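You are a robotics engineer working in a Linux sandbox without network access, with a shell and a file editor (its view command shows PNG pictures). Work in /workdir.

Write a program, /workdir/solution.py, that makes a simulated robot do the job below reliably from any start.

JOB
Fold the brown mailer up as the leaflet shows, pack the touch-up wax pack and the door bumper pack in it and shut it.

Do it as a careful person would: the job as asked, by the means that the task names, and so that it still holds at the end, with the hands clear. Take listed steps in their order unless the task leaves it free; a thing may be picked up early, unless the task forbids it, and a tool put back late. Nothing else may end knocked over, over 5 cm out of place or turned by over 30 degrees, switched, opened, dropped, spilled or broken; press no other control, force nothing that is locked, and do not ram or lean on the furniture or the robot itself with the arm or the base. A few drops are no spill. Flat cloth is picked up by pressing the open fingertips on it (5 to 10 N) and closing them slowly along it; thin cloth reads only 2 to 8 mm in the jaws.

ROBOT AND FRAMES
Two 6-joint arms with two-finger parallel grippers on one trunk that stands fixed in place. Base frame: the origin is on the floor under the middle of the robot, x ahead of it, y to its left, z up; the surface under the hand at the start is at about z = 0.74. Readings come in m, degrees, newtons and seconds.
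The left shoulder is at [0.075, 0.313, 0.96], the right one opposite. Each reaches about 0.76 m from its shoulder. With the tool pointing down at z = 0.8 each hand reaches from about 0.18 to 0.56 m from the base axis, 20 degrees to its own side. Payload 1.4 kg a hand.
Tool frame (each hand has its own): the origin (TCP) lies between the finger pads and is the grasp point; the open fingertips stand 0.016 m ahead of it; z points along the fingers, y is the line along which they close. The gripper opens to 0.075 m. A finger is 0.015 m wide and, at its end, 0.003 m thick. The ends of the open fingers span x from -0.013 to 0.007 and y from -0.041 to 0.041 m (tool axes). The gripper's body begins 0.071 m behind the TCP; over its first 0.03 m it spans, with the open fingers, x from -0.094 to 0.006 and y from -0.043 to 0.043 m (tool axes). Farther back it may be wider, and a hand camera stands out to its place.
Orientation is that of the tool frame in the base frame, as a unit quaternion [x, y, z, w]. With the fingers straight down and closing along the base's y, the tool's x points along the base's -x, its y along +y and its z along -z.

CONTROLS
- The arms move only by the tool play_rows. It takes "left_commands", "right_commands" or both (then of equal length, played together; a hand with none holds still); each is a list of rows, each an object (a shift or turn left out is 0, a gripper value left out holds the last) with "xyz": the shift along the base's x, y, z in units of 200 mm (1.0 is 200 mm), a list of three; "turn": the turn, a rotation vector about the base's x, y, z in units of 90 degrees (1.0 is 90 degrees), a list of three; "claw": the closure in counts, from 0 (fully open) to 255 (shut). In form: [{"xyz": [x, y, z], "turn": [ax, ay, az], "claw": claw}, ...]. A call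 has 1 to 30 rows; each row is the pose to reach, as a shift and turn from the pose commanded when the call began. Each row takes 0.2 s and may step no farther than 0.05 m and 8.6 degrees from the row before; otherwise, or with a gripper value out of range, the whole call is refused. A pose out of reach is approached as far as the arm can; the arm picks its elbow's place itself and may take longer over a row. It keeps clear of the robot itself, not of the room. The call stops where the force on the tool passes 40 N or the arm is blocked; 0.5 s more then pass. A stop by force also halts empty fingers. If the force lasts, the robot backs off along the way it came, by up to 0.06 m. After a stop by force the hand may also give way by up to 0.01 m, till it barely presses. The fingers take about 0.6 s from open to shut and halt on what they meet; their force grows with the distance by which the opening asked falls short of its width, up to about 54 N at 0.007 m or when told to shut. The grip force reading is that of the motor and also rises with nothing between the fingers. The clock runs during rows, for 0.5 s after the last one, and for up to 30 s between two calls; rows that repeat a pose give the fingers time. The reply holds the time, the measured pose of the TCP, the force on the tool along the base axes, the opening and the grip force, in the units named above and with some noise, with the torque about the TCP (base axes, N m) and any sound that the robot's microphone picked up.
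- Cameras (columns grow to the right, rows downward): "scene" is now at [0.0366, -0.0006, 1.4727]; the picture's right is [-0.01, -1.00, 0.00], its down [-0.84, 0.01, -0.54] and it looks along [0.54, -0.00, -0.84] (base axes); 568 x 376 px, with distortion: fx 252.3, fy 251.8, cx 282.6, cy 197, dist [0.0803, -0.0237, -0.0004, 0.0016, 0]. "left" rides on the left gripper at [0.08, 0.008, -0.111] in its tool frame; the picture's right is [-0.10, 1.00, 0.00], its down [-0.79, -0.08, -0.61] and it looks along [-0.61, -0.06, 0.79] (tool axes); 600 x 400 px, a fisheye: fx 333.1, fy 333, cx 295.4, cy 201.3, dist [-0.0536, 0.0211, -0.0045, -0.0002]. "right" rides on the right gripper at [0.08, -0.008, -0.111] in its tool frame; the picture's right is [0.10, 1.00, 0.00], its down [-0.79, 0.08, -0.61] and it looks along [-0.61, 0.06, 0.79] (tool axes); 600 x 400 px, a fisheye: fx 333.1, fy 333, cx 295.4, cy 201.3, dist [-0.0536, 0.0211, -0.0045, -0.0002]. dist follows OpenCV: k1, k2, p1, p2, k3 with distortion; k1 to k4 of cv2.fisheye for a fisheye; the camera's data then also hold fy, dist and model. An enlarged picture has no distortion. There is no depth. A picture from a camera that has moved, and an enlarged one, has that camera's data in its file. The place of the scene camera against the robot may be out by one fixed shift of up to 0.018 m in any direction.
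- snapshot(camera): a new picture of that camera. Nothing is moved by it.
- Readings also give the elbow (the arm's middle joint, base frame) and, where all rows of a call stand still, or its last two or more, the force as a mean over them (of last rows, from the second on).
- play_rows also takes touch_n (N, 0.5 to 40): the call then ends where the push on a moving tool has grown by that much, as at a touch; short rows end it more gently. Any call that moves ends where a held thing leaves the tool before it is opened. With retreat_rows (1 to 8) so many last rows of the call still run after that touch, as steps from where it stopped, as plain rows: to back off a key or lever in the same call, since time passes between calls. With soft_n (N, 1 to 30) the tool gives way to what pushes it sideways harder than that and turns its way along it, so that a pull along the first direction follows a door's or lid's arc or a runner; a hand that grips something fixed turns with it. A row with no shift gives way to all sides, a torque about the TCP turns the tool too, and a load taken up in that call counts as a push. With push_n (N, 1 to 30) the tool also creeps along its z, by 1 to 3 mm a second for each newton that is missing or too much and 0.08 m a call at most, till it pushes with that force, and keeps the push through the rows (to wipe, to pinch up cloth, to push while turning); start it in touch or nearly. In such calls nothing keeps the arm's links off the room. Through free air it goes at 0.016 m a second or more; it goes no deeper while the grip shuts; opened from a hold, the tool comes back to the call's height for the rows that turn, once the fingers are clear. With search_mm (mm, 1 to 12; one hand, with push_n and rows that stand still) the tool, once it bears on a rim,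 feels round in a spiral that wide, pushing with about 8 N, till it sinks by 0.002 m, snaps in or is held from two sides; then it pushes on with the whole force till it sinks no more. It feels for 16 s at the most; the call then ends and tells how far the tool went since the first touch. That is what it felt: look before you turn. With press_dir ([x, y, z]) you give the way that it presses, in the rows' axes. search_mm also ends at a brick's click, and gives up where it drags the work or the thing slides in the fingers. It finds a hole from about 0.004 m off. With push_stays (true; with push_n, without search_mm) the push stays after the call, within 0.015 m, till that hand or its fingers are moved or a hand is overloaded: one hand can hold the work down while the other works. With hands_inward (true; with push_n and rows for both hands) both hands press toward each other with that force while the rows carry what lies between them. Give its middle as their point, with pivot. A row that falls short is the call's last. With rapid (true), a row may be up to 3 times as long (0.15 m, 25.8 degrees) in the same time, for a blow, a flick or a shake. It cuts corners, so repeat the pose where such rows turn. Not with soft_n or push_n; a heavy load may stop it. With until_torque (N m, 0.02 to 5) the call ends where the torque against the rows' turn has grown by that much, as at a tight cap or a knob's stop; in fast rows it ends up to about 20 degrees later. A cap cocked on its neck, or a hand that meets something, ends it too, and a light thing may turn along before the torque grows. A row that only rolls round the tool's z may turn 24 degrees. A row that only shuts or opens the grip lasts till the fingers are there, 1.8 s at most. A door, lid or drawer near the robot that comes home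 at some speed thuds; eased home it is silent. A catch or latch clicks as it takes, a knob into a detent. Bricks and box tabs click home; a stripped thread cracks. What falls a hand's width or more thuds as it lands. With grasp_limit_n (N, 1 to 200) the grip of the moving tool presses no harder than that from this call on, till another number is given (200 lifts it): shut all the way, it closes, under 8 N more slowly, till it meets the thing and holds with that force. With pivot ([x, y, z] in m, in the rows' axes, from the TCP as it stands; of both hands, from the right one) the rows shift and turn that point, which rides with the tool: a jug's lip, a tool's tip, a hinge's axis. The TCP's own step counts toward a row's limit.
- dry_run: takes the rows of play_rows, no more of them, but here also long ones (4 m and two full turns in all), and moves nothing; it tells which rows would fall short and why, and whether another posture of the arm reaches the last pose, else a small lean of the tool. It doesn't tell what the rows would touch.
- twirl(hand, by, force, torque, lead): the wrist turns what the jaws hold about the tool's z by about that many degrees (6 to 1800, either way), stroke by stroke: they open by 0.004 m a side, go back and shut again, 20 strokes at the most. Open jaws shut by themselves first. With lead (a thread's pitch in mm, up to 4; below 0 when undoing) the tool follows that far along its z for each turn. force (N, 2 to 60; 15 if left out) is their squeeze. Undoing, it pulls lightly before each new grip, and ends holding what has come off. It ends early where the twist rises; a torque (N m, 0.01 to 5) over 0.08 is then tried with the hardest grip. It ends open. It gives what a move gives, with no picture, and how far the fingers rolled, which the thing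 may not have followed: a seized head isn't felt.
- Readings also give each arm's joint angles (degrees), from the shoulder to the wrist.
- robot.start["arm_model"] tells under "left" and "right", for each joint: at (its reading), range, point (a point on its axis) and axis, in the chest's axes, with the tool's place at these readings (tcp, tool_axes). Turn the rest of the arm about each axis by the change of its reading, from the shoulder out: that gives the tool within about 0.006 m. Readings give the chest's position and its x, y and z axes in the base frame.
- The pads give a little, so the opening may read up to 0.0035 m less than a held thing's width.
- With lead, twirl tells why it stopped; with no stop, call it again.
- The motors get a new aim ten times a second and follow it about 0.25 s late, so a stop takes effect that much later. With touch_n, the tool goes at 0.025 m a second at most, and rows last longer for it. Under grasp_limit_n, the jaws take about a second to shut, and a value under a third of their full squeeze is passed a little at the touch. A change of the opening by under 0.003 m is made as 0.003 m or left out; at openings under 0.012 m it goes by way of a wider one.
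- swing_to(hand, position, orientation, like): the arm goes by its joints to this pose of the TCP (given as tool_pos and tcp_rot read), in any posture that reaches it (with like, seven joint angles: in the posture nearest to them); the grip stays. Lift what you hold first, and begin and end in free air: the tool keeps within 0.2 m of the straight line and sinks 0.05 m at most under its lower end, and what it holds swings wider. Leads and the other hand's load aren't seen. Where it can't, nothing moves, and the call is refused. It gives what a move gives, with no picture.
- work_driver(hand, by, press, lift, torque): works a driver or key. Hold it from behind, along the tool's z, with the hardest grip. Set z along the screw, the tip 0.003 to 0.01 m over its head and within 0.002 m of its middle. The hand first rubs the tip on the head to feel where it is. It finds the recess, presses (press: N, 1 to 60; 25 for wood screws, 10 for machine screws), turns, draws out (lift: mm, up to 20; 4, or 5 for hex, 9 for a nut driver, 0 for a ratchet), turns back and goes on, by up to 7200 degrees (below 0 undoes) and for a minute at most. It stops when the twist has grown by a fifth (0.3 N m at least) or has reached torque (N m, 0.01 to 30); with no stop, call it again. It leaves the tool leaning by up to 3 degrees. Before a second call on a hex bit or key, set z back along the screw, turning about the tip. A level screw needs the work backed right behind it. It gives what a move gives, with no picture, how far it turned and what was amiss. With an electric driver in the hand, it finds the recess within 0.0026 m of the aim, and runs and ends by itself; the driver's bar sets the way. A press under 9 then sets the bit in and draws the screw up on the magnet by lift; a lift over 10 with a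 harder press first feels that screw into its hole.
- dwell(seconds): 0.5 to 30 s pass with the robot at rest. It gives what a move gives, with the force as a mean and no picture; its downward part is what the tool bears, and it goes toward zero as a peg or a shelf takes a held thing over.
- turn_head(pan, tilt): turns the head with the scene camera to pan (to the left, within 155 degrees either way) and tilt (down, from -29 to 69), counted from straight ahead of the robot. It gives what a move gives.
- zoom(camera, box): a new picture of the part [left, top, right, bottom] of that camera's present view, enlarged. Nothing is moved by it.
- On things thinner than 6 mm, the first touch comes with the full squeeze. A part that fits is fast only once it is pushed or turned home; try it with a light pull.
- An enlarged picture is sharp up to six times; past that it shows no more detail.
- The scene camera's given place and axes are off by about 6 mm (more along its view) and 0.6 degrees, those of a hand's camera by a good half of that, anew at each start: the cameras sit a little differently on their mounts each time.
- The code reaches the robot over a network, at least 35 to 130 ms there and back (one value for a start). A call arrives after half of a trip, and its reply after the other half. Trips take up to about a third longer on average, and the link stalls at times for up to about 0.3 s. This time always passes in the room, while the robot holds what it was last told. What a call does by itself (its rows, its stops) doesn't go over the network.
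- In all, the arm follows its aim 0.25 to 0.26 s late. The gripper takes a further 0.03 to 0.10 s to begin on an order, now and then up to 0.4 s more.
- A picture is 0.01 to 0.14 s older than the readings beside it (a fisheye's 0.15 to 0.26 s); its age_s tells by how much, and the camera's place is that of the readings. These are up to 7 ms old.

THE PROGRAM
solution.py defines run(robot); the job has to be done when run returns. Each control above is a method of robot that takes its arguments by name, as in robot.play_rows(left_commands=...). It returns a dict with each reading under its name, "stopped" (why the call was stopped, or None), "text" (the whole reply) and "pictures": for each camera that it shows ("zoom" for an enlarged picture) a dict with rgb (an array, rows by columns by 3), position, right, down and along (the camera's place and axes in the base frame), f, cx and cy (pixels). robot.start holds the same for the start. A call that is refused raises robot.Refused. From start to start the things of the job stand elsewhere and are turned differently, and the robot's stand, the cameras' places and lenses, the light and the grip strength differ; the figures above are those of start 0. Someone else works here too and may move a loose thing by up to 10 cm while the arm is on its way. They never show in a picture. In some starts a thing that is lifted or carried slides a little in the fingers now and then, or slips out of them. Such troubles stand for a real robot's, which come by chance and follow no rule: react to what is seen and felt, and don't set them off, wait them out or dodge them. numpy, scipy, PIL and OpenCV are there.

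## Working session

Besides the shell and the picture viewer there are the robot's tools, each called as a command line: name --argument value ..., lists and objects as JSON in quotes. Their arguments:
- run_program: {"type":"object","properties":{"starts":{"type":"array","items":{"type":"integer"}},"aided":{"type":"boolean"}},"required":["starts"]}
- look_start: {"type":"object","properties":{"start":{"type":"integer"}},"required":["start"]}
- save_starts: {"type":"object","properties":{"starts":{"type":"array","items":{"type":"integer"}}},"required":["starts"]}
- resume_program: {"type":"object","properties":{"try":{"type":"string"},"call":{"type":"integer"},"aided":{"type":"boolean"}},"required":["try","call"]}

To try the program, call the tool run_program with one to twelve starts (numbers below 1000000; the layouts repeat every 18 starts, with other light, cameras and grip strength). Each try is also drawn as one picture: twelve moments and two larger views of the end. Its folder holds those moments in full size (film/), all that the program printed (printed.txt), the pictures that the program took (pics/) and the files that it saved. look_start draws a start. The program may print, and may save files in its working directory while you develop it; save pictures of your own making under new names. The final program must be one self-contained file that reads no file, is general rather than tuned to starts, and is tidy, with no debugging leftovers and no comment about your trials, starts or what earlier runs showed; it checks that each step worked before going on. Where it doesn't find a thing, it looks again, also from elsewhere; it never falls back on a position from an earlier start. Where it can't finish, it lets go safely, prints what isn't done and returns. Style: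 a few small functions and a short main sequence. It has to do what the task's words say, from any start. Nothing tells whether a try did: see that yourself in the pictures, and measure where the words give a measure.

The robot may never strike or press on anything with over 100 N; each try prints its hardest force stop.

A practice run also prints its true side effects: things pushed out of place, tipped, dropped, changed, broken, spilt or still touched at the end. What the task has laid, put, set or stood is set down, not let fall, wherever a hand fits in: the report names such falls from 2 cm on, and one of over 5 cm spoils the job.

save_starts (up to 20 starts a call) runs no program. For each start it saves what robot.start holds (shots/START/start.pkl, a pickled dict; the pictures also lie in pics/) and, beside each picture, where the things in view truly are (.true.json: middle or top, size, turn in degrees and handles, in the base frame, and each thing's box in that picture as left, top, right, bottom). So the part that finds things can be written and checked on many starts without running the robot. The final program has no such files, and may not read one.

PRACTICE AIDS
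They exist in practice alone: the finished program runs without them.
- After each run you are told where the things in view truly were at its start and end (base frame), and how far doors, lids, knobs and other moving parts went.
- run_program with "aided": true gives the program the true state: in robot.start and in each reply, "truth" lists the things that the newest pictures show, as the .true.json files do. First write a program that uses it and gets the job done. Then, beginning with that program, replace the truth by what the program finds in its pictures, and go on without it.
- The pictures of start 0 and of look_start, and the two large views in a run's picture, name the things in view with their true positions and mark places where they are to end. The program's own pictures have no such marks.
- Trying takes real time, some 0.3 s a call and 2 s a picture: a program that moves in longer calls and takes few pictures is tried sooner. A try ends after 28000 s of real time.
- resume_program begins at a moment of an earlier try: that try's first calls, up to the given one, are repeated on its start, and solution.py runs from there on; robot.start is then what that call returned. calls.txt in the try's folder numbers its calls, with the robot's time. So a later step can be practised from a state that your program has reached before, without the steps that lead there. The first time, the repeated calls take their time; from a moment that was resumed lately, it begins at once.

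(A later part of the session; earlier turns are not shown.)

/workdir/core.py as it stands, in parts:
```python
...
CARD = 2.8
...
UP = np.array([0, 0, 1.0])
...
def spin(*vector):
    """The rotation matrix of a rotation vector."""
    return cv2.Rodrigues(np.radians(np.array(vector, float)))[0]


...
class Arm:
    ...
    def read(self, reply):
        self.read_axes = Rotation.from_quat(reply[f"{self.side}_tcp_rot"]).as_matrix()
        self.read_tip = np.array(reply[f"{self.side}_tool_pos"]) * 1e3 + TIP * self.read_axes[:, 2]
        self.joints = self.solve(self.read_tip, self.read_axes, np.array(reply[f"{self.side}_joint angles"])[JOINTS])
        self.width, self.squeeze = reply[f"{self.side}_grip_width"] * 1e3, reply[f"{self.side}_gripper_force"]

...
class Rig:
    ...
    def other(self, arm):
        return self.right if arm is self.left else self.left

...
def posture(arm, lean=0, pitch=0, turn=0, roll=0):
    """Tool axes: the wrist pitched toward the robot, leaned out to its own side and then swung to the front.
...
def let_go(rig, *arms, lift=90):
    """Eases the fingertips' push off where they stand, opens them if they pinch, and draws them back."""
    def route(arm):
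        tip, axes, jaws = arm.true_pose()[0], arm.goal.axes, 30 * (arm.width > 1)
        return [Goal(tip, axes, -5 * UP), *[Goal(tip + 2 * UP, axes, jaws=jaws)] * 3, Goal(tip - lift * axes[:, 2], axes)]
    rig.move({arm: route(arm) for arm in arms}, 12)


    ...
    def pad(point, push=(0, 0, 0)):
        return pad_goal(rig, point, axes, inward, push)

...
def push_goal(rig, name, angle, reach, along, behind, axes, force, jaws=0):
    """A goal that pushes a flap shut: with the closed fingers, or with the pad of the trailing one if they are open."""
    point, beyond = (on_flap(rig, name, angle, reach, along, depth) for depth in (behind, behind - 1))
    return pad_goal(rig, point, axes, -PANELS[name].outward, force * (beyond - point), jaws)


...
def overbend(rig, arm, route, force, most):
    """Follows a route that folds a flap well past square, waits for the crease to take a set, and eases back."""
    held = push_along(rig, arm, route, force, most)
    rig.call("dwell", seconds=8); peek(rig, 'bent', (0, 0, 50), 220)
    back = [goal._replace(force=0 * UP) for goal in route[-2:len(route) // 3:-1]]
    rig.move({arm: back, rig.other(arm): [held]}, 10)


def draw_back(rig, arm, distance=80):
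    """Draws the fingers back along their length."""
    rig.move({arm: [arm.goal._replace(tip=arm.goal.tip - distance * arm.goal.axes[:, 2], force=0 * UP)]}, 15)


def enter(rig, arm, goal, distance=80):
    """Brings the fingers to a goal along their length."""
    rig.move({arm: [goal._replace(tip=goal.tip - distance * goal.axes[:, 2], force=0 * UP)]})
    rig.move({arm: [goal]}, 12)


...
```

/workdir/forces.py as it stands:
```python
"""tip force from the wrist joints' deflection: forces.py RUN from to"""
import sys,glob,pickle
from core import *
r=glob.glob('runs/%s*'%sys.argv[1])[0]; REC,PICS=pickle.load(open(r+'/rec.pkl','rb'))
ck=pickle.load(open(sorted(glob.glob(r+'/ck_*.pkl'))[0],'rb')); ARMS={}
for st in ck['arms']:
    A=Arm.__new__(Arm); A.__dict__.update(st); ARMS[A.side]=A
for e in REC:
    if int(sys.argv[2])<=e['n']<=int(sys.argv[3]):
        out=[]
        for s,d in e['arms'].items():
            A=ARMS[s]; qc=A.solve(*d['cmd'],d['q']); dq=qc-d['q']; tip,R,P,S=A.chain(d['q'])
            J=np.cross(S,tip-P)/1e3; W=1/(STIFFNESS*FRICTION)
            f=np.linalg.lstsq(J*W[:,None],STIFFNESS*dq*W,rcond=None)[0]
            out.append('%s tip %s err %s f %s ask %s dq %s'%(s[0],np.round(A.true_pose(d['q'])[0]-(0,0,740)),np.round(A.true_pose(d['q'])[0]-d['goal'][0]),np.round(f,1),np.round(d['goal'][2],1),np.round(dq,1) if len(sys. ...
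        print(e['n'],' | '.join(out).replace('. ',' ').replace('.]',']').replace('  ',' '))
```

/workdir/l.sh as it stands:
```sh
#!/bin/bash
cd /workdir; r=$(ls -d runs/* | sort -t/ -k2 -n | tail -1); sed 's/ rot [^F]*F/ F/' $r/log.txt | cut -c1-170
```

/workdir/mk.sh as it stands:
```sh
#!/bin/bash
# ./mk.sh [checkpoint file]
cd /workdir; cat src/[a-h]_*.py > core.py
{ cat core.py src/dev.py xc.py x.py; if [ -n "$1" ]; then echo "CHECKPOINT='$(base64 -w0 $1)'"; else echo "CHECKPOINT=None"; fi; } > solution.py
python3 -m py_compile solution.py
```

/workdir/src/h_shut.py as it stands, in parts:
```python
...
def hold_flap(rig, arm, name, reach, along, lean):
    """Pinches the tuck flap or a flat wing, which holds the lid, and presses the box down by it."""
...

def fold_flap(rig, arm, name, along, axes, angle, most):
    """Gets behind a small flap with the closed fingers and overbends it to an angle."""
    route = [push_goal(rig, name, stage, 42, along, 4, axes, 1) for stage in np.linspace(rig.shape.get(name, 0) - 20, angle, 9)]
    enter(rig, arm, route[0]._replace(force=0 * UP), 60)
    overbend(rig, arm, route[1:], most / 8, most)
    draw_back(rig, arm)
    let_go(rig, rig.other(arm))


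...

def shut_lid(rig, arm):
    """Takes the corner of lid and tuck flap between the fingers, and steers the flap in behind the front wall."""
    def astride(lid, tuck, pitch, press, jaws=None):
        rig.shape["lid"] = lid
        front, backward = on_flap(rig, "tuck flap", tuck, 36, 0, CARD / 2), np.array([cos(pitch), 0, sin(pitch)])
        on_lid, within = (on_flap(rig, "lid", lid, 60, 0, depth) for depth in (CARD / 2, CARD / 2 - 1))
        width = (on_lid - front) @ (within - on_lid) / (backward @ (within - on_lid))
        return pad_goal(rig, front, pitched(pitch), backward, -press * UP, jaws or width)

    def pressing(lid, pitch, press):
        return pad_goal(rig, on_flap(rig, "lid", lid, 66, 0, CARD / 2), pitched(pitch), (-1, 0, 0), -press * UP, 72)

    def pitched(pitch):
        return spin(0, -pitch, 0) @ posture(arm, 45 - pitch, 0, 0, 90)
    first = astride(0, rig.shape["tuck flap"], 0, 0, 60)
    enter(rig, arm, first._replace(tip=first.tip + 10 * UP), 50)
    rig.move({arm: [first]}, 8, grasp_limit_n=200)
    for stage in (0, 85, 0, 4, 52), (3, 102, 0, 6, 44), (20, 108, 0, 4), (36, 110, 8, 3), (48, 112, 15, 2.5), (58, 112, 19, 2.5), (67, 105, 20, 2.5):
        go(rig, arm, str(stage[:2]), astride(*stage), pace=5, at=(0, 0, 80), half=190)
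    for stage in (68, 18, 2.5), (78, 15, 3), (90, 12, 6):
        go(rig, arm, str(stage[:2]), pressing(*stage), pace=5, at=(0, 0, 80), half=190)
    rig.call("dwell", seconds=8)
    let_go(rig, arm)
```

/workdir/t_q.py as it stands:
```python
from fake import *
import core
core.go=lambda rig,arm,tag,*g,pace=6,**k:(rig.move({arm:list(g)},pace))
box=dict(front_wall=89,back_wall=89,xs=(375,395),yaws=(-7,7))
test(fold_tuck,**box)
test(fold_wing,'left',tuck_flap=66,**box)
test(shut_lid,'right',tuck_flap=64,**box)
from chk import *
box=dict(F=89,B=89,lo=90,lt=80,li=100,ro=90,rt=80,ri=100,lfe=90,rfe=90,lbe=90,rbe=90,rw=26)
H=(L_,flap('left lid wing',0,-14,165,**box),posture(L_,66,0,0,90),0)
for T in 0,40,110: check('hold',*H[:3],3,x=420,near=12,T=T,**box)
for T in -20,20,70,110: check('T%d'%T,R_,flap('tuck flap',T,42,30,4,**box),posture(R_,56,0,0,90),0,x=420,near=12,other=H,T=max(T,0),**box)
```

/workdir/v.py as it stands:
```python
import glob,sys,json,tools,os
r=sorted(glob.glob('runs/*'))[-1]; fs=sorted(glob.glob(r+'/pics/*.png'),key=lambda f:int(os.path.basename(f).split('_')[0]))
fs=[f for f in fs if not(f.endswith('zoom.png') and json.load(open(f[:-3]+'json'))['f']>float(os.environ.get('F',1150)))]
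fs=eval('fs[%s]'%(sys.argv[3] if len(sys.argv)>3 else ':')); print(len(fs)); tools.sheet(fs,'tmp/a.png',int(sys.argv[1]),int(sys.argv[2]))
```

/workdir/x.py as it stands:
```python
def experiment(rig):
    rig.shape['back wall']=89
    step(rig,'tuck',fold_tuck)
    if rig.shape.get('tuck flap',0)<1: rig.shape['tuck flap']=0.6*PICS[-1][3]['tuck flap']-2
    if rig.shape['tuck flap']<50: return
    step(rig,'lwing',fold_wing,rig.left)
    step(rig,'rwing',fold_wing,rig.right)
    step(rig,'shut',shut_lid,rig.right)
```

View /workdir/runs/065_start11/film.png

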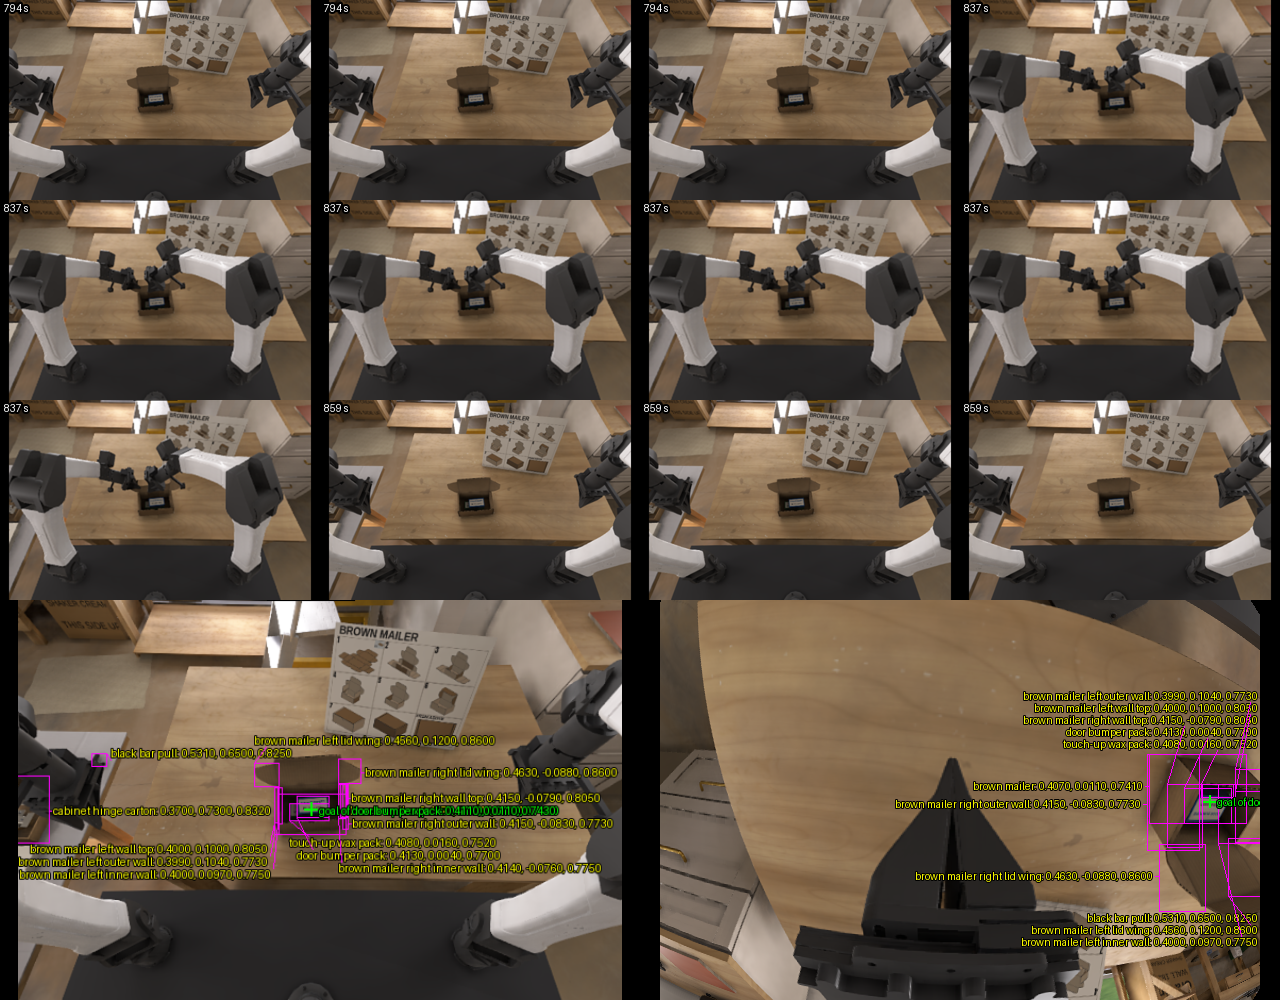

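```bash
cd /workdir && python3 forces.py 062 482 513 ; python3 forces.py 061 437 445 | sed 's/r tip.*| //' ; python3 forces.py 062 484 484 1
```

```text
482 r tip [484 -17 188] err [ -1 -1 -11] f [ 0.2 0.4 -0.6] ask [0 0 0] dq 
483 r tip [482 -18 184] err [ -3 -3 -14] f [-0.1 0.1 -6.9] ask [ 0 0 -7] dq 
484 r tip [460 -19 179] err [ 0 -2 -0] f [-1 -1.1 -5 ] ask [ 0 0 -5] dq 
485 
487 r tip [464 -21 183] err [-3 -4 -9] f [ 0.3 0.6 -3.1] ask [ 0 0 -3] dq 
488 r tip [422 -85 230] err [ 0 -0 0] f [-2.2 -1.9 1.2] ask [0 0 0] dq 
489 l tip [268 420 209] err [-2 -0 -1] f [-0.7 0.2 -2.1] ask [0 0 0] dq | r tip [ 270 -420 208] err [ 0 -0 -2] f [-0.4 -0.1 1.9] ask [0 0 0] dq 
494 r tip [497 -27 248] err [ 2 -0 2] f [-1.4 0 -0.4] ask [0 0 0] dq 
495 r tip [491  6 206] err [ 0 -2 -5] f [ 0.4 0.9 -0.6] ask [0 0 0] dq 
496 r tip [492  8 200] err [ 1 -1 -0] f [ 0  0.5 -0.7] ask [0 0 0] dq 
497 r tip [463  2 174] err [ 2 -3 -7] f [-0.3 0.5 -2.9] ask [ 0 0 -3] dq 
499 r tip [425 -4 144] err [ -9 -7 -10] f [ 1  1.2 -3.9] ask [ 0 0 -4] dq 
501 r tip [403 -6 117] err [-14 -7 -11] f [ 1.4 0.6 -2.4] ask [ 0 0 -3] dq 
503 r tip [396 -7 100] err [-13 -7 -11] f [ 1.4 0.5 -1.3] ask [ 0  0 -2.5] dq 
505 r tip [392 -7 84] err [-12 -7 -12] f [ 0.9 -0.1 -0.7] ask [ 0  0 -2.5] dq 
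507 r tip [392 -7 79] err [-8 -6 -3] f [ 4.1 3.2 -7.6] ask [ 0  0 -2.5] dq 
509 r tip [381 -10 71] err [-8 -8 -9] f [-0.2 0.1 0.2] ask [ 0  0 -2.5] dq 
511 r tip [377 -10 64] err [-8 -8 -7] f [ 1.4 2 -5.1] ask [ 0 0 -3] dq 
513 r tip [376 -10 63] err [-6 -7 4] f [ 2.6  4.4 -11.9] ask [ 0 0 -6] dq 
437 l tip [490 126 130] err [-1 1 0] f [ 1.3 -1.9 -2.7] ask [0 0 0] dq 
438 l tip [475 129 129] err [ 0 1 -1] f [-0.3 -0.3 -0.5] ask [-0.5 -0.1 0 ] dq | r tip [481 -17 177] err [-3 -2 -7] f [ 0.8 0.9 -8 ] ask [ 0.3 0 -7 ] dq 
439 l tip [464 128 130] err [5 3 0] f [-0.5 -1.8 -1.4] ask [-0.7 -0.4 0 ] dq | r tip [480 -17 177] err [-4 -2 -6] f [ 1.2 1.3 -8.3] ask [ 0.4 0.2 -7 ] dq 
440 l tip [444 116 130] err [-1 1 -0] f [ 0.1 -3.6 -2 ] ask [-1.5 -1.9 0 ] dq | r tip [480 -17 178] err [-4 -1 -6] f [ 1.8 2.3 -8.5] ask [ 0.9 1.1 -7 ] dq 
441 l tip [436 101 130] err [-1 -0 -0] f [ 0.7 -4 -2.8] ask [-0.7 -2.5 0 ] dq | r tip [479 -16 177] err [-5 -1 -6] f [ 1  2.1 -7.9] ask [ 0.4 1.5 -7 ] dq 
442 l tip [433 86 131] err [-1 -1 1] f [ 1.6 -4 -2.4] ask [ 0.2 -2.6 0 ] dq | r tip [479 -16 177] err [-5 -0 -6] f [ 0.5 2.1 -7.9] ask [-0.1 1.6 -7 ] dq 
443 l tip [435 71 132] err [-1 -2 2] f [ 2.6 -4.1 -2.9] ask [ 1.1 -2.4 -0 ] dq | r tip [479 -16 177] err [-5 -0 -6] f [-0.2 1.8 -7.8] ask [-0.6 1.5 -7 ] dq 
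444 l tip [445 59 132] err [ 2 -1 1] f [ 2.5 -3 -2.3] ask [ 1.8 -1.8 -0 ] dq | r tip [478 -16 178] err [-6 -0 -6] f [-0.5 1.5 -7.9] ask [-1.1 1.1 -7 ] dq 
445 l tip [454 54 131] err [3 2 1] f [ 2.7 -3.2 -3.2] ask [ 1.9 -1.2 -0 ] dq | r tip [478 -16 178] err [-6 -0 -6] f [-0.5 1.2 -8 ] ask [-1.2 0.7 -7 ] dq 
484 r tip [460 -19 179] err [ 0 -2 -0] f [-1 -1.1 -5 ] ask [ 0 0 -5] dq [0.6 2.2 1.5 7.7 0.8 0.5]
```

```bash
cd /workdir
python3 - <<'E'
s=open('src/h_shut.py').read()
a=s.index('def fold_flap'); b=s.index('def shut_lid')
s=s[:a]+'''def fold_flap(rig, arm, route, force, most):
    enter(rig, arm, route[0]._replace(force=0 * UP), 60)
    overbend(rig, arm, route[1:], force, most)
    draw_back(rig, arm)
    let_go(rig, rig.other(arm))


def fold_tuck(rig):
    """Overbends the tuck flap between the open fingers, while the other hand clamps lid and wing."""
    hold_flap(rig, rig.left, "left lid wing", -14, 165, 63)
    route = [push_goal(rig, "tuck flap", angle, 36, 20, CARD / 2, spin(0, -0.62 * angle, 0) @ posture(rig.right, 45, roll=90), 1, 30)
             for angle in np.linspace(rig.shape.get("tuck flap", 0) - 18, 108, 10)]
    fold_flap(rig, rig.right, route, 1.5, 10)


def fold_wing(rig, arm):
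    wing = f"{arm.side} lid wing"
    hold_flap(rig, rig.other(arm), "tuck flap", 26, -arm.sign * 30, 45)
    route = [push_goal(rig, wing, angle, 42, 172, 4, posture(arm, 65, 0, 22, 130), 1)
             for angle in np.linspace(rig.shape.get(wing, 0) - 20, 146, 9)]
    fold_flap(rig, arm, route, 0.5, 4.5)


'''+s[b:]
open('src/h_shut.py','w').write(s)
E
./mk.sh runs/064_start11/ck_carry.pkl; python3 t_q.py | grep -v ' ok$' | grep fold
```

```text
fold_tuck () 375 7 fold_tuck:1143/fold_flap:1132/enter:801 r j4 -2; fold_tuck:1143/fold_flap:1132/enter:801 r j3 -12; fold_tuck:1143/fold_flap:1132/enter:802 r j3 -6
fold_tuck () 395 7 fold_tuck:1143/fold_flap:1132/enter:801 r j4 -394; fold_tuck:1143/fold_flap:1132/enter:801 r j3 -11; fold_tuck:1143/fold_flap:1132/enter:801 r miss -137; fold_tuck:1143/fold_flap:1132/enter:801 r lead -5; fold_tuck:1143/fold_flap:1132/enter:802 r j4 -745; fold_tuck:1143/fold_flap:1132/enter:802 r miss -102; fold_tuck:1143/fold_flap:1133/overbend:788/push_along:777 r j4 -711; fold_tuck:1143/fold_flap:1133/overbend:791 r j4 -640; fold_tuck:1143/fold_flap:1134/draw_back:796 r j4 -653; park:617 r j4 -710
```

resume_program --try "064_start11" --call 441 --aided true

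```text
start 11: the program ran to its end; ended at 860 s after 26 calls; force stops 0; side effects: none; picture: runs/066_start11/film.png
truly, at the start (base frame, m): brown mailer middle [0.404, -0.057, 0.741], turned -54.0 degrees; touch-up wax pack middle [0.473, 0.249, 0.749], turned 162.0 degrees; brown mailer inside top [0.407, -0.055, 0.743], turned -54.0 degrees; door bumper pack middle [0.513, -0.408, 0.749], turned 157.0 degrees; black bar pull middle [0.531, 0.65, 0.825], turned -95.0 degrees; cabinet hinge carton middle [0.37, 0.73, 0.832], turned 180.0 degrees; brown mailer right front ear middle [0.402, -0.201, 0.741], turned to -0.0 degrees (shut 90.0, open 0.0); brown mailer left lid wing middle [0.482, 0.131, 0.741], turned to 0.0 degrees (shut 90.0, open 0.0); brown mailer left inner wall middle [0.289, 0.099, 0.741], turned to 0.0 degrees (shut 90.0, open 0.0)
truly, at the end (base frame, m): brown mailer middle [0.403, 0.011, 0.741], turned -87.0 degrees; touch-up wax pack middle [0.404, 0.017, 0.752], turned 91.0 degrees; brown mailer inside top [0.407, 0.011, 0.743], turned -87.0 degrees; door bumper pack middle [0.409, 0.004, 0.77], turned -86.0 degrees; cabinet hinge carton middle [0.37, 0.73, 0.832], turned 180.0 degrees; black bar pull middle [0.531, 0.65, 0.825], turned -95.0 degrees; brown mailer right lid wing middle [0.456, -0.089, 0.86], turned to 25.0 degrees (shut 90.0, open 0.0); brown mailer left lid wing middle [0.454, 0.119, 0.86], turned to 1.2 degrees (shut 90.0, open 0.0); brown mailer right wall top middle [0.408, -0.079, 0.805], turned to 76.6 degrees (shut 90.0, open 0.0); brown mailer left wall top middle [0.398, 0.101, 0.805], turned to 79.7 degrees (shut 90.0, open 0.0); brown mailer right outer wall middle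 [0.408, -0.082, 0.773], turned to 89.7 degrees (shut 90.0, open 0.0); brown mailer left outer wall middle [0.398, 0.105, 0.773], turned to 89.6 degrees (shut 90.0, open 0.0); brown mailer right inner wall middle [0.407, -0.075, 0.775], turned to 102.6 degrees (shut 90.0, open 0.0); brown mailer left inner wall middle [0.399, 0.097, 0.775], turned to 99.6 degrees (shut 90.0, open 0.0); brown mailer tuck flap middle [0.439, 0.013, 0.932], turned to 49.4 degrees (shut 90.0, open 0.0)
truly, parts that move: brown mailer right front ear turns from 90 (shut) to 0 (open) degrees: -0 at the start, -0 to 89.5 on the way, 89.5 at the end; brown mailer left lid wing turns from 90 (shut) to 0 (open) degrees: 0 at the start, 0 to 1.8 on the way, 1.2 at the end; brown mailer left inner wall turns from 90 (shut) to 0 (open) degrees: 0 at the start, 0 to 99.6 on the way, 99.6 at the end; brown mailer right lid wing turns from 90 (shut) to 0 (open) degrees: 24.9 at the start, 24.9 to 25 on the way, 25 at the end; brown mailer right wall top turns from 90 (shut) to 0 (open) degrees: 76.6 at the start, 76.6 to 76.6 on the way, 76.6 at the end; brown mailer left wall top turns from 90 (shut) to 0 (open) degrees: 79.7 at the start, 79.7 to 79.7 on the way, 79.7 at the end; brown mailer right outer wall turns from 90 (shut) to 0 (open) degrees: 89.7 at the start, 89.7 to 89.7 on the way, 89.7 at the end; brown mailer left outer wall turns from 90 (shut) to 0 (open) degrees: 89.6 at the start, 89.6 to 89.6 on the way, 89.6 at the end
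```

```bash
cd /workdir; ./l.sh | awk '!/ f[0-9]/ || NR<22' | sed 's/ lo=90 lt=80 li=[0-9]* ro=90 rt=77 ri=10.//'; F=1300 python3 v.py 5 272
```

```text
443 entered l tip 57.7 69.6 110.0 err -0.9 1.3 0.2 F -0 1 1 w 45.0
445 held l tip 56.6 70.5 105.9 err -2.0 2.2 -3.9 F 1 2 9 w 2.5
448 f1.3 r tip 46.0 20.7 206.4 err -3.2 0.7 -3.3 F 7 2 1 w 30.0
449 f1.9 r tip 41.5 20.2 204.0 err 1.0 0.2 -3.5 F 10 2 2 w 30.0
450 f3.2 r tip 36.6 19.8 201.3 err 4.3 -0.2 -1.9 F 8 2 -0 w 30.0
451 f4.4 r tip 28.2 19.6 197.6 err 2.9 -0.4 0.6 F 9 3 2 w 30.2
452 f5.9 r tip 22.6 20.0 192.1 err 2.8 0.0 3.0 F 8 2 3 w 30.2
453 f7.9 r tip 20.1 20.0 185.1 err 3.9 0.0 5.1 F 6 5 4 w 30.4
454 f9.1 r tip 17.5 20.0 182.2 err 1.3 -0.0 2.2 F 5 1 8 w 30.6
455 f9.0 r tip 13.8 19.6 168.1 err -1.0 -0.4 -2.1 F 2 0 10 w 30.6
456 f0.0 r tip -22.7 -19.1 72.7 err -38.4 -39.1 -87.5 F 0 -0 -0 w 29.8
457 f0.0 r tip 18.5 17.5 148.2 err -0.4 -2.5 -2.2 F 0 -0 1 w 29.8
459 bent TRUE 402 12 3  F=89 B=90 lw=2 rw=25 T=65
467 tuck TRUE 403 11 3  F=89 lfe=90 rfe=90 lw=1 rw=25 T=49
CHECKPOINT tuck call 467
3
```

View /workdir/tmp/a.png

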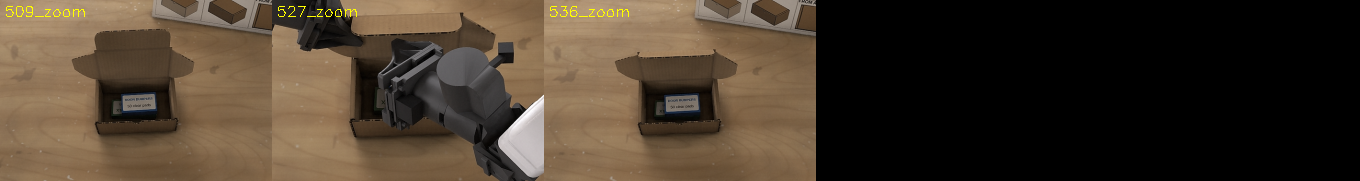

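```bash
cd /workdir; ls; cat mk.sh l.sh; wc -l src/*.py xc.py x.py
```

```text
__pycache__
chk.py
core.py
d1.py
d2.py
d3.py
d4.py
e.py
fake.py
fitj.py
forces.py
l.sh
lib.py
log.txt
mk.sh
old
pics
runs
shots
solution.py
src
start0
t.py
t1.py
t10.py
t2.py
t3.py
t4.py
t5.py
t6.py
t7.py
t8.py
t9.py
t_p.py
t_q.py
tmp
tools.py
v.py
vis.py
x.py
xc.py
#!/bin/bash
# ./mk.sh [checkpoint file]
cd /workdir; cat src/[a-h]_*.py > core.py
{ cat core.py src/dev.py xc.py x.py; if [ -n "$1" ]; then echo "CHECKPOINT='$(base64 -w0 $1)'"; else echo "CHECKPOINT=None"; fi; } > solution.py
python3 -m py_compile solution.py
#!/bin/bash
cd /workdir; r=$(ls -d runs/* | sort -t/ -k2 -n | tail -1); sed 's/ rot [^F]*F/ F/' $r/log.txt | cut -c1-170
  154 src/a_model.py
  149 src/b_sight.py
  184 src/c_arm.py
  173 src/d_calib.py
   66 src/dev.py
  160 src/e_steps.py
  167 src/f_fold.py
  117 src/g_pack.py
   72 src/h_shut.py
   20 xc.py
    8 x.py
 1270 total
```

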